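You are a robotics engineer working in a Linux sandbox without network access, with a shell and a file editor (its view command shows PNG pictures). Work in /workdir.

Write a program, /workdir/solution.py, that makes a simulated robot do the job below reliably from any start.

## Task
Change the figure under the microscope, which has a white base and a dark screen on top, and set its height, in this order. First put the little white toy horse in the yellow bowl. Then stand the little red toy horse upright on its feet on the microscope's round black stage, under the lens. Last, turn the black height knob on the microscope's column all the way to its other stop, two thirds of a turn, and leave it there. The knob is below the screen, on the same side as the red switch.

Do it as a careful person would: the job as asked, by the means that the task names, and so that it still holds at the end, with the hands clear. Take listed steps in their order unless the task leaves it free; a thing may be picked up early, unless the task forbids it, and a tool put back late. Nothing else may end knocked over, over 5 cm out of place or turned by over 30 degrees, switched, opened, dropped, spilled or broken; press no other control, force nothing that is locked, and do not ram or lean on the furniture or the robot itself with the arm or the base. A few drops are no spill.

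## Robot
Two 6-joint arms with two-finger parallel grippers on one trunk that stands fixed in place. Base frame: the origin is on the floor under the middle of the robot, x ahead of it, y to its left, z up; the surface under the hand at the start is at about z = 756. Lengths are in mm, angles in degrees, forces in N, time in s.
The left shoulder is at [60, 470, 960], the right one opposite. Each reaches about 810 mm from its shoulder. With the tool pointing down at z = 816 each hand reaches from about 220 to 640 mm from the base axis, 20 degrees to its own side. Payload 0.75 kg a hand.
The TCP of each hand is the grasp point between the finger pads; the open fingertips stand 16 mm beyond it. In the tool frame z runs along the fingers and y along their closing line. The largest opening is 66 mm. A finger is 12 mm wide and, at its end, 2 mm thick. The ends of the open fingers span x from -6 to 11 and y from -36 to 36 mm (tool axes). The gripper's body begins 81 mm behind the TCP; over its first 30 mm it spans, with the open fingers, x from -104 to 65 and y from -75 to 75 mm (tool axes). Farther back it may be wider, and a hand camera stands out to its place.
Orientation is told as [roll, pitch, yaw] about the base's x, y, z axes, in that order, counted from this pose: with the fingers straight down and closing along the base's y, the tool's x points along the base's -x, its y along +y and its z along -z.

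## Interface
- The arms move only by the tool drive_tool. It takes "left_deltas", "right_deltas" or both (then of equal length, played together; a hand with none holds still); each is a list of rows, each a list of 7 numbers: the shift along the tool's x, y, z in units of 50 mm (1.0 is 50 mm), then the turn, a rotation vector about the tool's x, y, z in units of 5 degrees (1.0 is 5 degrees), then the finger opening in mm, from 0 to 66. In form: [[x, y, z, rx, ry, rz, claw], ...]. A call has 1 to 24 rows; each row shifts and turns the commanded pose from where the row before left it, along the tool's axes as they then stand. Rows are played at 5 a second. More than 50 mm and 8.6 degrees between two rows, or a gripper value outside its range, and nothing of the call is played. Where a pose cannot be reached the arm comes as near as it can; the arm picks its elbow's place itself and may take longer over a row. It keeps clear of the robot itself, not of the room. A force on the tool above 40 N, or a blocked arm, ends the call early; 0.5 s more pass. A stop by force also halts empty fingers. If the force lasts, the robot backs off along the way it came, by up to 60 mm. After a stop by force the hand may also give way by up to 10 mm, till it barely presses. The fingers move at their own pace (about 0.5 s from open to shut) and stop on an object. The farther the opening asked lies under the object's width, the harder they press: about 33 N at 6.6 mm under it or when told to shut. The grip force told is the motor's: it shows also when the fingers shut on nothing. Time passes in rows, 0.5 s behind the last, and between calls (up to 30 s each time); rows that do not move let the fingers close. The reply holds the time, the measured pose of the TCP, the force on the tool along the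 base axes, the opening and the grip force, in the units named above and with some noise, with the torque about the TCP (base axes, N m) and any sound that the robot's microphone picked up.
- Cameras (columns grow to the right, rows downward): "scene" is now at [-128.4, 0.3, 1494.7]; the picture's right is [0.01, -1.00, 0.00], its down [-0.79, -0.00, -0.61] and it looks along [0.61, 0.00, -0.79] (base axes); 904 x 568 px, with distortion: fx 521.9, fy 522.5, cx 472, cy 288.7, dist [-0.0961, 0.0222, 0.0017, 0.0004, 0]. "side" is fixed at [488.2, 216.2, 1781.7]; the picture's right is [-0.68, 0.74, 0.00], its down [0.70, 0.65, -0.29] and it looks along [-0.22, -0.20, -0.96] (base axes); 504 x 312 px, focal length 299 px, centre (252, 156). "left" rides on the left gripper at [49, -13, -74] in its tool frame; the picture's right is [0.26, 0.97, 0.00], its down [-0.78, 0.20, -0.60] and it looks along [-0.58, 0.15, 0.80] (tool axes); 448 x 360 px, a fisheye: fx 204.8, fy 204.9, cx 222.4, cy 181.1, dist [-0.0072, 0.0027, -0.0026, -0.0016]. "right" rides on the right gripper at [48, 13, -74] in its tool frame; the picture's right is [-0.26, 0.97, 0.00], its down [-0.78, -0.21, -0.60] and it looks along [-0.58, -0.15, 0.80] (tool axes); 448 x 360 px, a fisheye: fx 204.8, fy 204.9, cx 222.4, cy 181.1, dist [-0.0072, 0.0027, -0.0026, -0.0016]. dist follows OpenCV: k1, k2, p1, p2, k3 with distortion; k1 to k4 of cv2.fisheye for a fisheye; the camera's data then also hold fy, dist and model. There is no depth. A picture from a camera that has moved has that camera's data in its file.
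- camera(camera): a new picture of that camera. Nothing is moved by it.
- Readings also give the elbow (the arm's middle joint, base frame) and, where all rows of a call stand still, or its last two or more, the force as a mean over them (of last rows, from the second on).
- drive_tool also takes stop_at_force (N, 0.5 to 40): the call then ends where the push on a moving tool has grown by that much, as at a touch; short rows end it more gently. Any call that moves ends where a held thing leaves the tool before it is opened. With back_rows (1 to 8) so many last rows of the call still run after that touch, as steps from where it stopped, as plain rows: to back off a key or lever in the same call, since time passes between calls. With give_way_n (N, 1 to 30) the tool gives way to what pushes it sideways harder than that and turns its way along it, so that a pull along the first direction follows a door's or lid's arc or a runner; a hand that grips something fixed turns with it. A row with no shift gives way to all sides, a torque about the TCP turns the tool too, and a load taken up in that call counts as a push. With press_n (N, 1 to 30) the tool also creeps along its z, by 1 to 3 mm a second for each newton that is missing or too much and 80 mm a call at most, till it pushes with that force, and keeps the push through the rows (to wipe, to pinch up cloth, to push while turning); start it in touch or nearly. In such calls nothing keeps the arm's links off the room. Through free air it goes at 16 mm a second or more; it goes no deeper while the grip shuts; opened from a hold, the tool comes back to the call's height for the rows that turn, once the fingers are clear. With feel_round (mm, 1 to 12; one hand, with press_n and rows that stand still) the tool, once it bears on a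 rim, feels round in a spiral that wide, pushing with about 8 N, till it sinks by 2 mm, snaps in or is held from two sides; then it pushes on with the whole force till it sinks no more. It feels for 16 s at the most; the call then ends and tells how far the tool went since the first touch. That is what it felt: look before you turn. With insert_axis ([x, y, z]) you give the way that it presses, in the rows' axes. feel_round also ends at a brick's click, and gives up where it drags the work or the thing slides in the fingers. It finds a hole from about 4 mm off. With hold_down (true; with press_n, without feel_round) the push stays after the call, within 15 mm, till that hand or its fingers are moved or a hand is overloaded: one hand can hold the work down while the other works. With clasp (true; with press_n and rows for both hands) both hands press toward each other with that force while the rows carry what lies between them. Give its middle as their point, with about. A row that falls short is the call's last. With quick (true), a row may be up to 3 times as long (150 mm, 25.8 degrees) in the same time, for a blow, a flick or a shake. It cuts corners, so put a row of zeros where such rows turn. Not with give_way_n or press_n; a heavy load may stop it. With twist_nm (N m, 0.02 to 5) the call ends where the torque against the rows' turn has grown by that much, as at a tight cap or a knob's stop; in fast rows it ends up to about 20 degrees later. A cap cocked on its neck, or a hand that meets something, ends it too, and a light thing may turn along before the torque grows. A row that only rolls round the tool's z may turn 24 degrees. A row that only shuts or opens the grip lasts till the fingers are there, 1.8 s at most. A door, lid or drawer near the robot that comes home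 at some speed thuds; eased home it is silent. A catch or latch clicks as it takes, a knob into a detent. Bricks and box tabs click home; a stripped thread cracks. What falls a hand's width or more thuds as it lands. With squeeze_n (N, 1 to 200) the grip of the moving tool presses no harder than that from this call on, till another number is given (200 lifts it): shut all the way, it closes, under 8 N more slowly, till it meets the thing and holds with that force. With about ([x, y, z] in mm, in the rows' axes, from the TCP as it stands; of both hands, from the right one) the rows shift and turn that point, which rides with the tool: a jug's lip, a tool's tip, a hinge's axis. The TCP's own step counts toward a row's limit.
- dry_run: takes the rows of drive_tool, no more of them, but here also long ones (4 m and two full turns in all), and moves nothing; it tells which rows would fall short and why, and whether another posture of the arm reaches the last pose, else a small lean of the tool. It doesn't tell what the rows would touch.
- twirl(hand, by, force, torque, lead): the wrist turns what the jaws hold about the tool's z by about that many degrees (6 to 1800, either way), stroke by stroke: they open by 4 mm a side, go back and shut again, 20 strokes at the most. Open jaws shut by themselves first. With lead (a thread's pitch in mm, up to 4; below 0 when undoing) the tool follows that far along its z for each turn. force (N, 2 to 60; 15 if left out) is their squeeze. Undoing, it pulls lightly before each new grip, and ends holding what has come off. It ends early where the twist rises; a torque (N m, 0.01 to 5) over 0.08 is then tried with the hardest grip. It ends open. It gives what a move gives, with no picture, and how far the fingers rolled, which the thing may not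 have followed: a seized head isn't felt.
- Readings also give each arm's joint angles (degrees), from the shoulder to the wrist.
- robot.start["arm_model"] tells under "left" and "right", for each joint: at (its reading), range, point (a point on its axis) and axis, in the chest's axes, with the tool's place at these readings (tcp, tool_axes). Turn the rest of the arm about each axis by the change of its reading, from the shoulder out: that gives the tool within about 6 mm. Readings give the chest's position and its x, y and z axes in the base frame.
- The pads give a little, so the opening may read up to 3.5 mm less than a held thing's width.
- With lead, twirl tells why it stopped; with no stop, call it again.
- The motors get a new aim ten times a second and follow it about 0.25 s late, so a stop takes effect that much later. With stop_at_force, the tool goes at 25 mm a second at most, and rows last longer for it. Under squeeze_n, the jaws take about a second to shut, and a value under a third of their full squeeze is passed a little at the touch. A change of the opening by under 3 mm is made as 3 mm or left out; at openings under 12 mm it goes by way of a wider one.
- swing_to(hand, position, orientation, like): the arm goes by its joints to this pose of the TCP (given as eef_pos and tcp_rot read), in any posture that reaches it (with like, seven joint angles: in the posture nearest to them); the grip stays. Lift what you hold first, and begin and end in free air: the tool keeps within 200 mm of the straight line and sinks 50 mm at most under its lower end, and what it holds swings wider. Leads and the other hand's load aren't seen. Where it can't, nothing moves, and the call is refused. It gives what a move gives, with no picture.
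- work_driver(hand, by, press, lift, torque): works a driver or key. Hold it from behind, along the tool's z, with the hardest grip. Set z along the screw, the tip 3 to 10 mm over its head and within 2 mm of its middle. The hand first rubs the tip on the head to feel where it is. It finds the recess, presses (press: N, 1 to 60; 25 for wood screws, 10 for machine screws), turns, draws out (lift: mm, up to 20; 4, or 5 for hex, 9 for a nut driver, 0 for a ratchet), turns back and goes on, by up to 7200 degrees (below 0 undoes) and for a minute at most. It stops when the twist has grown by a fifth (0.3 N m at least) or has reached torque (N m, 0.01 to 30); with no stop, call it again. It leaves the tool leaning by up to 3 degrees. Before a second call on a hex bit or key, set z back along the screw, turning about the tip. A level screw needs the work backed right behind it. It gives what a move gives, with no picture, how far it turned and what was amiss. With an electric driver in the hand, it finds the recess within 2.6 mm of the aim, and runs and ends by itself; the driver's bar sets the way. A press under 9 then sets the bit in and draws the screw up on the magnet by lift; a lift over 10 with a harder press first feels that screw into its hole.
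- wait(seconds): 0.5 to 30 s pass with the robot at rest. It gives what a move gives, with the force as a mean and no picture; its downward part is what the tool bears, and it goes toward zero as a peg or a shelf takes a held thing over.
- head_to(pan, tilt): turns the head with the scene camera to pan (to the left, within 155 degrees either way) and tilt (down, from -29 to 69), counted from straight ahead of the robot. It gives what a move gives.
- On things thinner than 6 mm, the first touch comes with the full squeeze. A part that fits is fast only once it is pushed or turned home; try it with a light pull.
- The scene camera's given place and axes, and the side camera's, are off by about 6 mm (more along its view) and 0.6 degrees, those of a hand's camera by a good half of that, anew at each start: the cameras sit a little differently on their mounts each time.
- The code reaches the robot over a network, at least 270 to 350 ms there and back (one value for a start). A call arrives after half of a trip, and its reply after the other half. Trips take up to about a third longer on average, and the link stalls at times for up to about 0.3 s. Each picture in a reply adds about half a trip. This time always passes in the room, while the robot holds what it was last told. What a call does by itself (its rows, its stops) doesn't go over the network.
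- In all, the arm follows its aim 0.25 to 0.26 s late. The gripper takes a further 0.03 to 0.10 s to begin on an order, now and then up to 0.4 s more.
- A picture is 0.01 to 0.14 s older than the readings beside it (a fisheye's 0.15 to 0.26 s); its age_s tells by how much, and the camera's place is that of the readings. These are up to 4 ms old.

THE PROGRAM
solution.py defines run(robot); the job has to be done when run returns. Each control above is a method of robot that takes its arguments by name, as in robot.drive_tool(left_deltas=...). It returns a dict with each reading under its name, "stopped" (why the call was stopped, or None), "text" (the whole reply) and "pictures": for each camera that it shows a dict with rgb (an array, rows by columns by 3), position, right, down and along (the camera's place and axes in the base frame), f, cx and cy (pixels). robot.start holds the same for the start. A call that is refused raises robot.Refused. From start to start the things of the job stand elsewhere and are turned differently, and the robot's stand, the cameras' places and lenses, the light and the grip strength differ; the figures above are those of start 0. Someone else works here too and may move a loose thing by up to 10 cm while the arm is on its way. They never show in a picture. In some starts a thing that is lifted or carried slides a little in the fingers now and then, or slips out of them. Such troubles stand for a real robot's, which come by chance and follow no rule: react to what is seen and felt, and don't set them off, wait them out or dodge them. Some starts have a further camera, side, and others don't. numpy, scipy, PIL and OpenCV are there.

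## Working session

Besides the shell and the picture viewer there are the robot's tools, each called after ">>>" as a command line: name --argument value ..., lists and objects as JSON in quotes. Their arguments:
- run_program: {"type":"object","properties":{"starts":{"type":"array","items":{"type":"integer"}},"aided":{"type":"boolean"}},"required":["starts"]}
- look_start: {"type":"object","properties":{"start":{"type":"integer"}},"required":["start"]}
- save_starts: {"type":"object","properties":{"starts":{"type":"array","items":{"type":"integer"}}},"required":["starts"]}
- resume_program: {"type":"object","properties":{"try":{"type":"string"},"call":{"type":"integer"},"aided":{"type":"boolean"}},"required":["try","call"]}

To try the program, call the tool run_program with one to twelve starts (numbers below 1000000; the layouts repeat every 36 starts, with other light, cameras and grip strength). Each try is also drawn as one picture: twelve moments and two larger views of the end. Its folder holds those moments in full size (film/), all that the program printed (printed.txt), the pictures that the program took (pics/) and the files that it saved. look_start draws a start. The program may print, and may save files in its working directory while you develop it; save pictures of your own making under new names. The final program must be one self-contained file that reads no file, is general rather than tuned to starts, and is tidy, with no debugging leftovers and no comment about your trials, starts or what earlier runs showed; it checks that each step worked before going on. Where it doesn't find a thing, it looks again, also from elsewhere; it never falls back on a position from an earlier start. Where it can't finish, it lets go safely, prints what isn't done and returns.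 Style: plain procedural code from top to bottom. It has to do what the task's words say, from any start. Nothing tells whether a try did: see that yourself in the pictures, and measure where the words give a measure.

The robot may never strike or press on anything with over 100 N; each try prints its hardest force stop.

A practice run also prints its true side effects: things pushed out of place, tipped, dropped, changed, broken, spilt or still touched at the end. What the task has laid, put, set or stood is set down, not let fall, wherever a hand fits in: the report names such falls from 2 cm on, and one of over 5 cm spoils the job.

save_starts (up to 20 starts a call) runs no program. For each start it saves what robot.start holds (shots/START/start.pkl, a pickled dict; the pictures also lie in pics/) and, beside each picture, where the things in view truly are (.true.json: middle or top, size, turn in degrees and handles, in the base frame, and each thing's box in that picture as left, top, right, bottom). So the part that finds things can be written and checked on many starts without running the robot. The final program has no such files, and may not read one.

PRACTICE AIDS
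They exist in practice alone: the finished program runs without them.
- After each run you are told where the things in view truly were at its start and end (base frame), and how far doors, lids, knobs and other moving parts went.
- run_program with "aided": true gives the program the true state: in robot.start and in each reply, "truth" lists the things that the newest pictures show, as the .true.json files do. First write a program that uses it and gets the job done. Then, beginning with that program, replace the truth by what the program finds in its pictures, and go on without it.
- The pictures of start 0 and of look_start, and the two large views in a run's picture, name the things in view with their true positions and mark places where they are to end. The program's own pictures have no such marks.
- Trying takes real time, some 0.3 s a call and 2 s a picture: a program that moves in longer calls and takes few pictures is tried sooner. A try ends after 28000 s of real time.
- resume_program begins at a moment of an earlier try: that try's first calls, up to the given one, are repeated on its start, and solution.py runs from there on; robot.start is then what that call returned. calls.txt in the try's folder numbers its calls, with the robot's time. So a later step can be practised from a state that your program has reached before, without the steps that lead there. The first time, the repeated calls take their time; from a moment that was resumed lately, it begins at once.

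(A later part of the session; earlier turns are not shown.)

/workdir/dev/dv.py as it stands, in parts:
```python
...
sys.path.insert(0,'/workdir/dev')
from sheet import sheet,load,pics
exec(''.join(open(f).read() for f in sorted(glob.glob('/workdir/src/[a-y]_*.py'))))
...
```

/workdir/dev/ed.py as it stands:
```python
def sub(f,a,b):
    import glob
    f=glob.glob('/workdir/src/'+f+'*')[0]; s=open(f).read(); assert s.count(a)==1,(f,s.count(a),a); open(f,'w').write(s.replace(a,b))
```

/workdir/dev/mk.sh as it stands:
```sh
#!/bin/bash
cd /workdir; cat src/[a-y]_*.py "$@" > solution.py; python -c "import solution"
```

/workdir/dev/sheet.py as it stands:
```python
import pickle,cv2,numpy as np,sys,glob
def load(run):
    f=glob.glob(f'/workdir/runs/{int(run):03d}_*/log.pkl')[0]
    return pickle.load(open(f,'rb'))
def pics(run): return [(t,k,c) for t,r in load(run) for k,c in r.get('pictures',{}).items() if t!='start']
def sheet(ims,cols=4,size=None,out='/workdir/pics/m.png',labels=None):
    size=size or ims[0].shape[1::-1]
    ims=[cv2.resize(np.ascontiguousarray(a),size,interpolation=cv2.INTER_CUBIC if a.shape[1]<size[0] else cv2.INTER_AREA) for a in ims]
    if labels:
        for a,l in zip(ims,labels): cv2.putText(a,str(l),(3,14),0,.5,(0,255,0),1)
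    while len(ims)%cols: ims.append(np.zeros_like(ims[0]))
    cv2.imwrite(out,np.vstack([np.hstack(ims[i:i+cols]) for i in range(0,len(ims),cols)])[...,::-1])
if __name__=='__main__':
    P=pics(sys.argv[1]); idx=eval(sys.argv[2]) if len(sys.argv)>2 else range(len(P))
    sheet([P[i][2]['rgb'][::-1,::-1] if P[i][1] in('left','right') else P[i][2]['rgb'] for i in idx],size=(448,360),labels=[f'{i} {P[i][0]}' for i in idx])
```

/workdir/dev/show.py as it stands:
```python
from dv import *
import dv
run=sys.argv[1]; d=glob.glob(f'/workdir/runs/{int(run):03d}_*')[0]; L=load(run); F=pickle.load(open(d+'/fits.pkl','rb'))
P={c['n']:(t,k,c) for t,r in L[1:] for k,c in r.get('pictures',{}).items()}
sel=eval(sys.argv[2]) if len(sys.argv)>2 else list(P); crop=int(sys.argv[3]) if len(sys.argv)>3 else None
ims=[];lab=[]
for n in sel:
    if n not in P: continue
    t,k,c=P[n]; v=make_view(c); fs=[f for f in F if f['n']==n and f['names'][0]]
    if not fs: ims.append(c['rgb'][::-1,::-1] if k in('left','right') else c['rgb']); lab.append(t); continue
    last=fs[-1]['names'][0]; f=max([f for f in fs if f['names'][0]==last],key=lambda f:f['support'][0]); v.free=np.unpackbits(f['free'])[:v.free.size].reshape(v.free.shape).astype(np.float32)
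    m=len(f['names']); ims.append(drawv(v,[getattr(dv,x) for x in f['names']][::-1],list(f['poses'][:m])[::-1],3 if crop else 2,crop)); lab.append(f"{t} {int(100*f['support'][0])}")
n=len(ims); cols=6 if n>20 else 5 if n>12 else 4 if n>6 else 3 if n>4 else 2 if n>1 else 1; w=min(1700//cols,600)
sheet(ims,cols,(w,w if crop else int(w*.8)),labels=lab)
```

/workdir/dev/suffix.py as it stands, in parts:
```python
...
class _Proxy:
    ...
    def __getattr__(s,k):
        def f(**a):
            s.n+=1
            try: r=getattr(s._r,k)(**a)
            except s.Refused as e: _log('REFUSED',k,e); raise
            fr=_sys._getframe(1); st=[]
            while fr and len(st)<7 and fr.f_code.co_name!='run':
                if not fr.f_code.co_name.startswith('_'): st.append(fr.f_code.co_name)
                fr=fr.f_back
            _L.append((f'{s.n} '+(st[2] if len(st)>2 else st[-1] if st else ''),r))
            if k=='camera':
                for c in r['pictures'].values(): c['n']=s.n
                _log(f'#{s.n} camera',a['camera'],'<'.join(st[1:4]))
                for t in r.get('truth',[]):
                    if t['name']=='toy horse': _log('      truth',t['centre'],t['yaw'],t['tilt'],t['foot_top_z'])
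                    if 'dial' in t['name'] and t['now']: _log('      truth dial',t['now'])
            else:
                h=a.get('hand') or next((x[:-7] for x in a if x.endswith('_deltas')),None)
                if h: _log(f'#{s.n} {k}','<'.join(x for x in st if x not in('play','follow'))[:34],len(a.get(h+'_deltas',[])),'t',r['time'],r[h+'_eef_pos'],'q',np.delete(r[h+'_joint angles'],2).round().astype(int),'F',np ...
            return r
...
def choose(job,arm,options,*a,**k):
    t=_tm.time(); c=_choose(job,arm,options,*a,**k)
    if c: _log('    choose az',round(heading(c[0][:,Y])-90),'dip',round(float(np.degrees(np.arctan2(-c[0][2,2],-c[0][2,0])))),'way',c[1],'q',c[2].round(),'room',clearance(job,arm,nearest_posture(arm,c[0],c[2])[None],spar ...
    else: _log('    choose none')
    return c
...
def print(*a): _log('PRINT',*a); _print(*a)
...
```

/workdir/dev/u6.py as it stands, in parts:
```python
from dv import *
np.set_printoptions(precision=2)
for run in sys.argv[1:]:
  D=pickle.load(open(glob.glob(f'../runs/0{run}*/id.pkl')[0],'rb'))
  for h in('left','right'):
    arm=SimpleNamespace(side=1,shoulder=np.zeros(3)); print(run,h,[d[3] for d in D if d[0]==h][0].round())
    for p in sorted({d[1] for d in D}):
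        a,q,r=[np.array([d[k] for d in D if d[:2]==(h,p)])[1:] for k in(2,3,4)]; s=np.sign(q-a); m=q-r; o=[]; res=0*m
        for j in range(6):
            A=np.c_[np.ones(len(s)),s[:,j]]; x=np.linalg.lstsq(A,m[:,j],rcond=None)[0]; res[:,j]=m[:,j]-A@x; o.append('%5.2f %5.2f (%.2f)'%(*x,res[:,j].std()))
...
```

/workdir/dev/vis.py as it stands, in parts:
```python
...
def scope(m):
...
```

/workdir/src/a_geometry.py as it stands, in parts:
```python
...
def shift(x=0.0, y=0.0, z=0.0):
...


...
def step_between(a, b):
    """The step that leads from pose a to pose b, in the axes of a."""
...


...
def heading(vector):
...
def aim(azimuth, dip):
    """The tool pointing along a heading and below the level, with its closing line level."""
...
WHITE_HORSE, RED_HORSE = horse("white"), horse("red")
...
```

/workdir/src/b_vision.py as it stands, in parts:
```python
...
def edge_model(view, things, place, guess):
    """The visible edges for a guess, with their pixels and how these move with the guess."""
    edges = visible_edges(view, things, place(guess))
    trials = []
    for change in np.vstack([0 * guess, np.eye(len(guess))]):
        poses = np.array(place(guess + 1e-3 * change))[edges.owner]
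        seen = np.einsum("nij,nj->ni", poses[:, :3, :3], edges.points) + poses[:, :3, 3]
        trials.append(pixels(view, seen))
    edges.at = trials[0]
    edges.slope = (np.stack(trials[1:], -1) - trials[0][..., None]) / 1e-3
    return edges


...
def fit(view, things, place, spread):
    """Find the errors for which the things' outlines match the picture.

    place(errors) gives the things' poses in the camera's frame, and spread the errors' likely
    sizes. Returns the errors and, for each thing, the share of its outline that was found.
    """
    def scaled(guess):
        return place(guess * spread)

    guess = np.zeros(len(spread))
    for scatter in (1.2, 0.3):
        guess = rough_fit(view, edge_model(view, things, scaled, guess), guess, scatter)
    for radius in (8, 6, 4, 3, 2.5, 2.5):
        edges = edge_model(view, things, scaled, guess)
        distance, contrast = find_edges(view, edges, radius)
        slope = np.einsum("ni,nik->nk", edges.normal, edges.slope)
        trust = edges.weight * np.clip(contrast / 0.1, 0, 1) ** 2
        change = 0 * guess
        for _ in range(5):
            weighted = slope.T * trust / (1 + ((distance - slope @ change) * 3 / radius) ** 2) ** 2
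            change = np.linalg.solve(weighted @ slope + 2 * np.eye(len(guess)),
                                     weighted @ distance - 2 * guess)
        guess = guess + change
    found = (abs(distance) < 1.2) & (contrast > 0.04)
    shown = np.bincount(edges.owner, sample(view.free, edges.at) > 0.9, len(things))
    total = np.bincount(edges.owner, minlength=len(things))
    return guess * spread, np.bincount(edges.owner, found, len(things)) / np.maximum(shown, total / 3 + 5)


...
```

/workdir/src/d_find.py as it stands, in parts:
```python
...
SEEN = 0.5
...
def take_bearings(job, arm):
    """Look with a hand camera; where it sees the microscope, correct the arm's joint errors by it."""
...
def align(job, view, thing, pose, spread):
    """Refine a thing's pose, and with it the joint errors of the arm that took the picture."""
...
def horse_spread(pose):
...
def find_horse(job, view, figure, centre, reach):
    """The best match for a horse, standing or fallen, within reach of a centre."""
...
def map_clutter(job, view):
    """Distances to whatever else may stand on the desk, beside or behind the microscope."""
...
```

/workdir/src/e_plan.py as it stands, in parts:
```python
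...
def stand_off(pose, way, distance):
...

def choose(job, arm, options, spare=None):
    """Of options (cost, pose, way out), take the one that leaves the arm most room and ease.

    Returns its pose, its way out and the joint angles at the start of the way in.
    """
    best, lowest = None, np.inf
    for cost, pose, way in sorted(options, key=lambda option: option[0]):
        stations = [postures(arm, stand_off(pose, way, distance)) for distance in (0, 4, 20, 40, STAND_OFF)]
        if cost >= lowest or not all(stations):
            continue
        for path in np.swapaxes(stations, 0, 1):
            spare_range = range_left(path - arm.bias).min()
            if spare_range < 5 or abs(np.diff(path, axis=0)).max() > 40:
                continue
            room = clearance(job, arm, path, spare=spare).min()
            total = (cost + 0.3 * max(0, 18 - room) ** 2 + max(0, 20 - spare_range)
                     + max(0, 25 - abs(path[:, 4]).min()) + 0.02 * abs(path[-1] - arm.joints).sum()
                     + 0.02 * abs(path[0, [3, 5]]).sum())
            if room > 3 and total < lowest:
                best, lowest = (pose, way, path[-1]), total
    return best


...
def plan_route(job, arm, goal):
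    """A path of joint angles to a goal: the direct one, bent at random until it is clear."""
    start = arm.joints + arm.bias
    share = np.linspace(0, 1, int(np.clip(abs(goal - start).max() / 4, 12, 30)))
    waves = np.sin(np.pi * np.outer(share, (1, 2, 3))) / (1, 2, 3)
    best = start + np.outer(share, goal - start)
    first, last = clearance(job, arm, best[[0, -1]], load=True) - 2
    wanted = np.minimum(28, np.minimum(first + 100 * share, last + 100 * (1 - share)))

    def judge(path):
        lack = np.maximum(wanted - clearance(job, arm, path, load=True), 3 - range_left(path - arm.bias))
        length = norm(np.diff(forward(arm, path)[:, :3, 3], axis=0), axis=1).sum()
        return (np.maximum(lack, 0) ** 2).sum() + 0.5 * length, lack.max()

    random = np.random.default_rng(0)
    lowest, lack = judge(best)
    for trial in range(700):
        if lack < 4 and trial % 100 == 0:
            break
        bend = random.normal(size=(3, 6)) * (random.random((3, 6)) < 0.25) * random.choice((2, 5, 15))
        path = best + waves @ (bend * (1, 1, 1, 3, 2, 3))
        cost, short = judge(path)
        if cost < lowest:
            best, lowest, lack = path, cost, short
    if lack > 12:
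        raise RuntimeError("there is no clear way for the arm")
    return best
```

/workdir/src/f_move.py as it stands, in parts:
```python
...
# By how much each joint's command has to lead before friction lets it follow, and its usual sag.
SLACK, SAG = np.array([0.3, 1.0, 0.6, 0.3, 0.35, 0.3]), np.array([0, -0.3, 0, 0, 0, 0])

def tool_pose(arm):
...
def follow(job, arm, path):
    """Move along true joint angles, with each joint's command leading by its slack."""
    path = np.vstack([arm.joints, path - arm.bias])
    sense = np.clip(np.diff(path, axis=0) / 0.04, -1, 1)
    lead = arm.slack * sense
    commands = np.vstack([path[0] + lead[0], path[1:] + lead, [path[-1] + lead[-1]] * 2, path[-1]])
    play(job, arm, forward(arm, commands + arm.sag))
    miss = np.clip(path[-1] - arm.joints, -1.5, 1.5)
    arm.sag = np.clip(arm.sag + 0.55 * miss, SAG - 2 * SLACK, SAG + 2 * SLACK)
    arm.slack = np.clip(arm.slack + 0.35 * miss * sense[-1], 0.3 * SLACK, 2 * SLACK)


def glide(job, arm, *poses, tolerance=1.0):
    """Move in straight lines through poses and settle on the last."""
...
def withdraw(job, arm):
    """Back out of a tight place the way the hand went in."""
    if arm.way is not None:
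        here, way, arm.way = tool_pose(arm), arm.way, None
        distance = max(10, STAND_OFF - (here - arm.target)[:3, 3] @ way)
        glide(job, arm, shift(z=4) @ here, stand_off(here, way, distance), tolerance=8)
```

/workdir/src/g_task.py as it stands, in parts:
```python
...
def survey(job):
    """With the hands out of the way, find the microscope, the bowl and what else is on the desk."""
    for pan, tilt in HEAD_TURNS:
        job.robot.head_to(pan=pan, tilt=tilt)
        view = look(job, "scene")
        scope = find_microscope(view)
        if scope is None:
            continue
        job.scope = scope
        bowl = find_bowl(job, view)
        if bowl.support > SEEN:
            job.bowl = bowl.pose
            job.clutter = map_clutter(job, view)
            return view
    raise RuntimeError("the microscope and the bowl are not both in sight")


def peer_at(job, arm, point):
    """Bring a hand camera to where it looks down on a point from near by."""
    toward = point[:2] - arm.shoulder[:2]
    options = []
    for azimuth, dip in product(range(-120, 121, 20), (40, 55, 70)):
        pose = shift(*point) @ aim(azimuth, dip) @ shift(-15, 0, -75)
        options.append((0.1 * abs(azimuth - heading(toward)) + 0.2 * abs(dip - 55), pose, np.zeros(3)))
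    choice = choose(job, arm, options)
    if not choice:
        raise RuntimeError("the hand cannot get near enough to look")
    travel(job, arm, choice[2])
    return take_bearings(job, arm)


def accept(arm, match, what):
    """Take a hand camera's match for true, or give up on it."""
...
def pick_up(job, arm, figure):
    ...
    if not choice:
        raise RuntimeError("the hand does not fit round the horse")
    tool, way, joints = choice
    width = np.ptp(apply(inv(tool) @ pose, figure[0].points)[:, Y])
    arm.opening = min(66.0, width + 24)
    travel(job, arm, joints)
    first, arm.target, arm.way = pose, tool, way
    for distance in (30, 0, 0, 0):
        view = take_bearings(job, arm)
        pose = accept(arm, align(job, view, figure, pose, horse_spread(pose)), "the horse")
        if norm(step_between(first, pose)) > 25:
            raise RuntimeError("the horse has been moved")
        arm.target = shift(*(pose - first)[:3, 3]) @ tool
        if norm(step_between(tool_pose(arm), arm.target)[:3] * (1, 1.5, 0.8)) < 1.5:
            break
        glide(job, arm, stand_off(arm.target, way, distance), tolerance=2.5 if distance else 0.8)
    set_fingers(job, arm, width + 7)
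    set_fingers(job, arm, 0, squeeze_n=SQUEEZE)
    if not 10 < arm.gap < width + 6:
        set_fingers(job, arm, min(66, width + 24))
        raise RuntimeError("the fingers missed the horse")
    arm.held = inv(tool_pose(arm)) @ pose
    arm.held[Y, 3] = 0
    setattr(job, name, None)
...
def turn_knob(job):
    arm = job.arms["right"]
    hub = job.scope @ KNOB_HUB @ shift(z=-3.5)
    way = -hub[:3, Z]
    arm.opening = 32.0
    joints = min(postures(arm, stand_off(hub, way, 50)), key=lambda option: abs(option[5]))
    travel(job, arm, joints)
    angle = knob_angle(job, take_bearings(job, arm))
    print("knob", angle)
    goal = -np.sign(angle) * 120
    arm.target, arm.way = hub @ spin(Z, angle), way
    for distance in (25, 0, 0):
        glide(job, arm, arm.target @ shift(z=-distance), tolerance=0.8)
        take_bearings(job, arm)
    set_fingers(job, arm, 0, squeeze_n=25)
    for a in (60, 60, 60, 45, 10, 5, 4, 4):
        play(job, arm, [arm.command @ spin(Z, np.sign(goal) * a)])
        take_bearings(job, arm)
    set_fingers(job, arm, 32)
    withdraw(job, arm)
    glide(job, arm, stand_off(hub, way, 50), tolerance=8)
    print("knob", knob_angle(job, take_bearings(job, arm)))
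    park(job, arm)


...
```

```bash
cd /workdir/dev; python - <<'E'
s=open('sheet.py').read()
s=s.replace("""def load(run):
    f=glob.glob(f'/workdir/runs/{int(run):03d}_*/log.pkl')[0]
    return pickle.load(open(f,'rb'))""","""def rdir(run):
    a=str(run).split('_'); return sorted(glob.glob(f'/workdir/runs/{int(a[0]):03d}_'+(f'start{a[1]}' if len(a)>1 else '*')))[0]
def load(run): return pickle.load(open(rdir(run)+'/log.pkl','rb'))""")
open('sheet.py','w').write(s)
s=open('dv.py').read().replace('sheet,load,pics','sheet,load,pics,rdir'); open('dv.py','w').write(s)
s=open('show.py').read().replace("glob.glob(f'/workdir/runs/{int(run):03d}_*')[0]","rdir(run)"); open('show.py','w').write(s)
s=open('u6.py').read().replace("glob.glob(f'../runs/0{run}*/id.pkl')[0]","rdir(run)+'/id.pkl'"); open('u6.py','w').write(s)
s=open('suffix.py').read().replace("x!='truth'}","x!='truth' and 'allow' not in x}"); open('suffix.py','w').write(s)
E
python u6.py 10_7; python - <<'E'
from dv import *
np.set_printoptions(precision=2)
D=pickle.load(open(rdir('10_2')+'/id.pkl','rb'))
for h,p,a,q,r in D[20:60]: print(p,' | '.join('%5.1f %5.2f'%x for x in zip(q-a,r-q)))
E
```

```text
10_7 left [ 42.  25. 110. -71. -32.  51.]
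  A -0.02 -0.09 (0.09) | -0.99 -0.22 (0.37) | -0.35 -0.23 (0.18) |  0.05 -0.21 (0.42) | -0.12 -0.17 (0.15) |  0.06 -0.01 (0.39) [0.77 0.79 3.71]
  B -0.00 -0.10 (0.07) | -1.25 -0.12 (0.32) | -0.23 -0.23 (0.09) |  0.01 -0.17 (0.37) | -0.14 -0.17 (0.11) |  0.12 -0.06 (0.43) [0.64 0.51 3.1 ]
  C  0.02 -0.16 (0.09) | -1.43 -0.04 (0.09) | -0.11 -0.24 (0.09) |  0.69 -0.48 (0.30) | -0.20 -0.14 (0.16) | -0.50 -0.38 (0.32) [0.56 0.57 0.73]
10_7 right [ 76.  25. 116. 103. -62. -52.]
  A  0.04 -0.10 (0.07) | -0.95 -0.19 (0.36) | -0.26 -0.22 (0.16) | -0.22 -0.19 (0.16) | -0.21 -0.17 (0.09) | -0.00 -0.17 (0.19) [0.5  0.95 2.82]
  B -0.02 -0.12 (0.07) | -1.01 -0.17 (0.27) | -0.32 -0.25 (0.09) | -0.26 -0.23 (0.17) | -0.15 -0.13 (0.13) | -0.09 -0.07 (0.19) [0.44 0.57 2.08]
  C -0.08 -0.13 (0.06) | -1.01 -0.11 (0.30) | -0.31 -0.15 (0.13) | -0.35 -0.37 (0.18) | -0.07 -0.14 (0.11) |  0.05 -0.36 (0.22) [0.48 0.56 2.03]
B   0.8  0.23 |   0.4  1.29 |  -1.3  0.18 |  -2.0 -0.28 |  -0.7  0.23 |  -2.0  0.11
B  -2.1  0.13 |  -2.4  1.26 |  -0.6  0.40 |   1.9  0.12 |  -0.6  0.10 |   1.2 -0.02
B   0.8  0.15 |  -0.7  0.68 |  -0.1  0.20 |   0.9 -0.03 |   1.1  0.28 |   0.5  0.21
B  -1.5  0.25 |  -0.7  0.78 |  -0.0 -0.12 |  -0.3 -0.40 |  -0.8  0.37 |  -0.6  0.39
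B   1.4  0.21 |  -1.9  1.43 |  -2.9  0.04 |   0.0  0.37 |  -1.8 -0.02 |   1.0 -0.39
B  -0.8  0.02 |  -0.8  0.81 |   2.4  0.67 |  -0.5 -0.08 |   1.2  0.40 |  -2.0 -0.38
B   0.3  0.23 |  -0.9  0.90 |  -0.8 -0.07 |  -0.9  0.09 |  -0.1  0.10 |   1.0 -0.23
B  -0.6 -0.02 |  -1.0  1.05 |   1.6  0.41 |   1.1 -0.18 |  -0.3  0.01 |  -0.4 -0.15
B   2.8  0.11 |   0.4  1.43 |   0.3  0.40 |   0.3 -0.15 |   1.3  0.22 |   1.5  0.23
B  -2.3  0.05 |  -2.9  1.32 |  -2.7  0.31 |   0.6  0.06 |  -2.6  0.19 |  -0.9 -0.20
B  -0.5 -0.00 |  -1.8  1.37 |   0.7  0.68 |  -0.7 -0.34 |   0.6  0.22 |   0.6 -0.10
B  -0.1  0.08 |  -0.2  0.14 |  -0.8  0.20 |   0.2  0.10 |  -1.0  0.15 |  -0.8 -0.13
B   1.8  0.10 |  -0.9  0.90 |  -0.8  0.14 |   2.6 -0.31 |  -1.1  0.05 |  -0.1  0.09
B  -2.0  0.05 |  -0.5  0.54 |  -0.1  0.02 |  -2.5  0.28 |   1.1  0.43 |   1.2 -0.27
B   0.6  0.13 |  -1.1  1.09 |   0.4  0.48 |  -0.6 -0.32 |   0.1  0.32 |   0.6  0.17
B  -0.5 -0.11 |   0.3  1.19 |  -1.0  0.40 |   1.3  0.24 |  -0.2 -0.16 |  -0.6 -0.39
B   0.0  0.26 |  -3.2  1.75 |  -1.3 -0.20 |   4.1 -0.17 |   0.1  0.48 |  -2.9  0.09
B  -0.6  0.03 |  -0.6  0.55 |   1.3  0.58 |  -3.7  0.10 |   0.1  0.33 |   2.9 -0.29
B   0.1  0.27 |  -1.4  1.37 |  -0.7  0.09 |  -1.5 -0.00 |  -0.2  0.10 |   1.2 -0.25
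B  -0.7  0.12 |  -1.5  1.38 |  -0.6 -0.07 |   0.3 -0.04 |  -2.3  0.40 |  -1.1  0.15
C   2.5  0.21 |  -1.3  1.30 |   2.2  0.38 |  -0.2 -0.87 |   3.8  0.43 |   0.7  0.72
C  -2.3 -0.10 |   0.5  1.37 |  -1.8 -0.03 |   1.0  0.23 |  -3.0  0.04 |  -1.0 -0.31
C   0.8  0.10 |  -3.1  1.46 |   0.6  0.35 |   0.8 -0.30 |  -0.5 -0.15 |   0.4  1.28
C  -1.0 -0.02 |   0.2  1.20 |  -1.1  0.16 |  -0.3 -0.60 |  -0.1 -0.22 |  -1.5 -0.17
C   0.4  0.32 |  -1.2  1.17 |  -0.7  0.00 |   0.5  0.36 |  -1.4  0.21 |  -0.9 -0.42
C   1.1  0.25 |  -1.8  1.75 |   0.5  0.24 |  -0.8 -0.72 |   1.4  0.19 |   1.7  0.36
C  -1.6 -0.15 |  -2.6  1.60 |  -0.5 -0.07 |   2.1  0.32 |   0.5  0.36 |  -0.5 -0.53
C   0.0  0.13 |  -1.5  1.50 |  -0.8  0.08 |  -1.0 -0.20 |  -1.1 -0.12 |   0.2  0.16
C  -1.0 -0.25 |  -0.1  0.17 |  -0.4  0.29 |  -2.0  0.04 |   1.6 -0.07 |   1.5 -0.25
C   0.7  0.39 |  -1.0  0.95 |   1.3  0.68 |   2.3  0.69 |  -1.5  0.24 |  -0.5 -0.92
C   0.7  0.22 |  -0.9  0.88 |  -0.3  0.20 |  -2.7 -0.22 |   0.5  0.44 |   0.5  0.28
C  -0.9  0.09 |  -1.5  1.31 |  -0.5  0.32 |   2.3  0.54 |  -0.7  0.26 |  -0.5 -0.81
C   1.8  0.31 |  -2.7  1.70 |   1.2  0.38 |  -0.5 -0.15 |  -1.3 -0.08 |   0.6 -0.03
C  -2.6 -0.13 |   0.3  1.42 |  -1.7  0.05 |  -0.4 -0.52 |   0.7  0.39 |   0.6  0.28
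C   1.1  0.28 |  -1.8  1.44 |  -0.0 -0.04 |   0.6  0.58 |   0.2  0.56 |  -0.6 -0.57
C  -0.6 -0.26 |  -2.1  1.38 |   0.2  0.74 |  -0.5 -0.90 |  -0.4 -0.31 |   0.5  0.69
C   0.6  0.24 |  -2.2  1.25 |   0.7  0.86 |  -1.5  0.14 |  -1.4  0.01 |  -0.2 -1.00
C   0.0  0.19 |   0.5  1.20 |  -2.8  0.36 |   1.7  0.32 |   1.5 -0.04 |   0.6  0.04
C  -0.1 -0.16 |  -1.0  1.06 |  -1.0  0.08 |   1.4  0.00 |  -0.1 -0.18 |  -0.5 -0.09
C   0.1  0.26 |  -1.4  1.38 |   0.5  0.60 |  -0.9 -0.58 |   0.8  0.50 |   1.0  0.55
```

```bash
cd /workdir/dev; python - <<'E'
from ed import sub
sub('f','np.array([0.3, 1.0, 0.6, 0.3, 0.35, 0.3]), np.array([0, -0.3, 0, 0, 0, 0])','np.array([0.18, 1.05, 0.42, 0.25, 0.25, 0.25]), np.array([0, -1.3, -0.3, 0, -0.15, 0])')
sub('f','''    miss = np.clip(path[-1] - arm.joints, -1.5, 1.5)
    arm.sag = np.clip(arm.sag + 0.55 * miss, SAG - 2 * SLACK, SAG + 2 * SLACK)
    arm.slack = np.clip(arm.slack + 0.35 * miss * sense[-1], 0.3 * SLACK, 2 * SLACK)''','''    lesson = np.clip(path[-1] - arm.joints, -1.5, 1.5) * (0.3, 0.5, 0.35, 0.05, 0.2, 0.05)
    arm.sag = np.clip(arm.sag + lesson, SAG - SLACK, SAG + SLACK)
    arm.slack = np.clip(arm.slack + lesson * sense[-1], 0.5 * SLACK, 2 * SLACK)''')
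sub('f','''        glide(job, arm, shift(z=4) @ here, stand_off(here, way, distance), tolerance=8)''','''        glide(job, arm, shift(z=4) @ here, tolerance=2.5)
        glide(job, arm, stand_off(here, way, distance), tolerance=8)''')
sub('b','''    found = (abs(distance) < 1.2) & (contrast > 0.04)''','''    found = (abs(distance) < np.maximum(1.2, 0.7 * edges.scale)) & (contrast > 0.035)''')
sub('b','''    edges.at = trials[0]
''','''    edges.at, edges.scale = trials[0], view.picture["f"] / norm(seen, axis=1)
''')
sub('e','def choose(job, arm, options, spare=None):','def choose(job, arm, options, spare=None, wanted=18):')
sub('e','''0.3 * max(0, 18 - room) ** 2 + max(0, 20 - spare_range)
                     + max(0, 25 - abs(path[:, 4]).min()) + 0.02 * abs(path[-1] - arm.joints).sum()
                     + 0.02 * abs(path[0, [3, 5]]).sum())''','''0.3 * max(0, wanted - room) ** 2 + max(0, 20 - spare_range)
                     + max(0, 25 - abs(path[:, 4]).min()) + 15 * (path[0, 4] > 0)
                     + 0.03 * abs(path[-1] - arm.joints).sum())''')
sub('e','np.minimum(28, np','np.minimum(20 + 30 * arm.doubt, np')
sub('g','''def peer_at(job, arm, point):
    """Bring a hand camera to where it looks down on a point from near by."""
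    toward = point[:2] - arm.shoulder[:2]
    options = []
    for azimuth, dip in product(range(-120, 121, 20), (40, 55, 70)):
        pose = shift(*point) @ aim(azimuth, dip) @ shift(-15, 0, -75)
        options.append((0.1 * abs(azimuth - heading(toward)) + 0.2 * abs(dip - 55), pose, np.zeros(3)))
    choice = choose(job, arm, options)''','''def peer_at(job, arm, point):
    """Bring a hand camera to where it looks down on a point from near by."""
    options = []
    for azimuth, dip, distance in product(range(-120, 121, 20), (35, 50, 65), (80, 110, 140)):
        pose = shift(*point) @ aim(azimuth, dip) @ shift(-30, 0, -distance)
        cost = 0.1 * abs(azimuth - 70 * arm.side) + 0.2 * abs(dip - 50) + 0.3 * distance
        options.append((cost, pose, np.zeros(3)))
    choice = choose(job, arm, options, wanted=30 + 30 * arm.doubt)''')
sub('g','''        view = take_bearings(job, arm)
        pose = accept(arm, align(job, view, figure, pose, horse_spread(pose)), "the horse")
''','''        match = align(job, take_bearings(job, arm), figure, pose, horse_spread(pose))
        if match.support > SEEN or norm(step_between(tool_pose(arm), arm.target)[:3]) > 10:
            pose = accept(arm, match, "the horse")
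''')
sub('g','2.5 if distance else 0.8','3 if distance else 1.2')
sub('g','tolerance=0.8','tolerance=1.2')
sub('g','''            job.clutter = map_clutter(job, view)
''','''            job.clutter = map_clutter(job, view)
            red = find_horse(job, view, RED_HORSE, job.scope[:3, 3] + (-50, -220, 0), 280)
            job.red = red.pose if red.support > SEEN else None
''')
E
./mk.sh dev/suffix.py
cat > tr.sh <<'E'
#!/bin/bash
cd /workdir/dev; d=$(python -c "from sheet import *;print(rdir('$1'))"); awk -v a=${2:-0} -v b=${3:-9999} '/^#/{n=substr($1,2)+0} n>=a&&n<=b' $d/trace.txt | sed -e 's/  */ /g;s/\[ /[/g;s/drive_tool //' | grep -v -E "${4:-^ZZZ}" | cut -c1-190
E
chmod +x tr.sh
```

```text
(no output)
```

>>> run_program --starts '[2]' --aided true

```text
start 2: the program ran to its end; ended at 281 s after 122 calls; force stops 0; side effects: none; picture: runs/011_start2/film.png
truly, at the start (base frame, mm): toy horse middle [491.0, -22.0, 795.0], turned 90.0 degrees; trinket bowl middle [455.0, 268.0, 782.0], turned -34.0 degrees; toy horse middle [393.0, -300.0, 779.0], turned 56.0 degrees; coin microscope stage top [491.0, -27.0, 772.0], turned -120.0 degrees; coin microscope focus dial middle [522.0, -83.0, 908.0], turned to 0.0 degrees (shut 0.0, open 240.0); coin microscope middle [512.0, -40.0, 901.0], turned -120.0 degrees; coin microscope lamp switch middle [430.0, -59.0, 777.0], turned to -0.0 degrees (shut 0.0, open 40.0); coin microscope plug middle [605.0, 110.0, 777.0], turned 89.0 degrees; desk lamp arm middle [646.0, -134.0, 1292.0], turned to 0.1 degrees (shut -15.0, open 35.0); coin microscope cord middle [648.0, 35.0, 770.0]; model lorry middle [670.0, 200.0, 776.0], turned 110.0 degrees
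truly, at the end (base frame, mm): toy horse middle [460.0, 279.0, 786.0], turned 75.0 degrees; trinket bowl middle [455.0, 268.0, 782.0], turned -34.0 degrees; toy horse middle [497.0, -25.0, 795.0], turned 8.0 degrees; coin microscope stage top [491.0, -27.0, 772.0], turned -120.0 degrees; coin microscope focus dial middle [522.0, -83.0, 908.0], turned to 240.0 degrees (shut 0.0, open 240.0)
truly, parts that move: coin microscope focus dial turns from 0 (shut) to 240 (open) degrees: 0 at the start, 0 to 240 on the way, 240 at the end; coin microscope lamp switch turns from 0 (shut) to 40 (open) degrees: -0 at the start, -0 to -0 on the way, -0 at the end; desk lamp arm turns from -15 (shut) to 35 (open) degrees: 0.1 at the start, 0.1 to 0.1 on the way, 0.1 at the end; calculator zero key slides from 0 (shut) to 2 (open) mm: -0 at the start, -0 to -0 on the way, -0 at the end; calculator point key slides from 0 (shut) to 2 (open) mm: -0 at the start, -0 to -0 on the way, -0 at the end; calculator equals key slides from 0 (shut) to 2 (open) mm: -0 at the start, -0 to -0 on the way, -0 at the end; calculator plus key slides from 0 (shut) to 2 (open) mm: -0 at the start, -0 to -0 on the way, -0 at the end; calculator one key slides from 0 (shut) to 2 (open) mm: -0 at the start, -0 to -0 on the way, -0 at the end
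knob -121
knob 121
```

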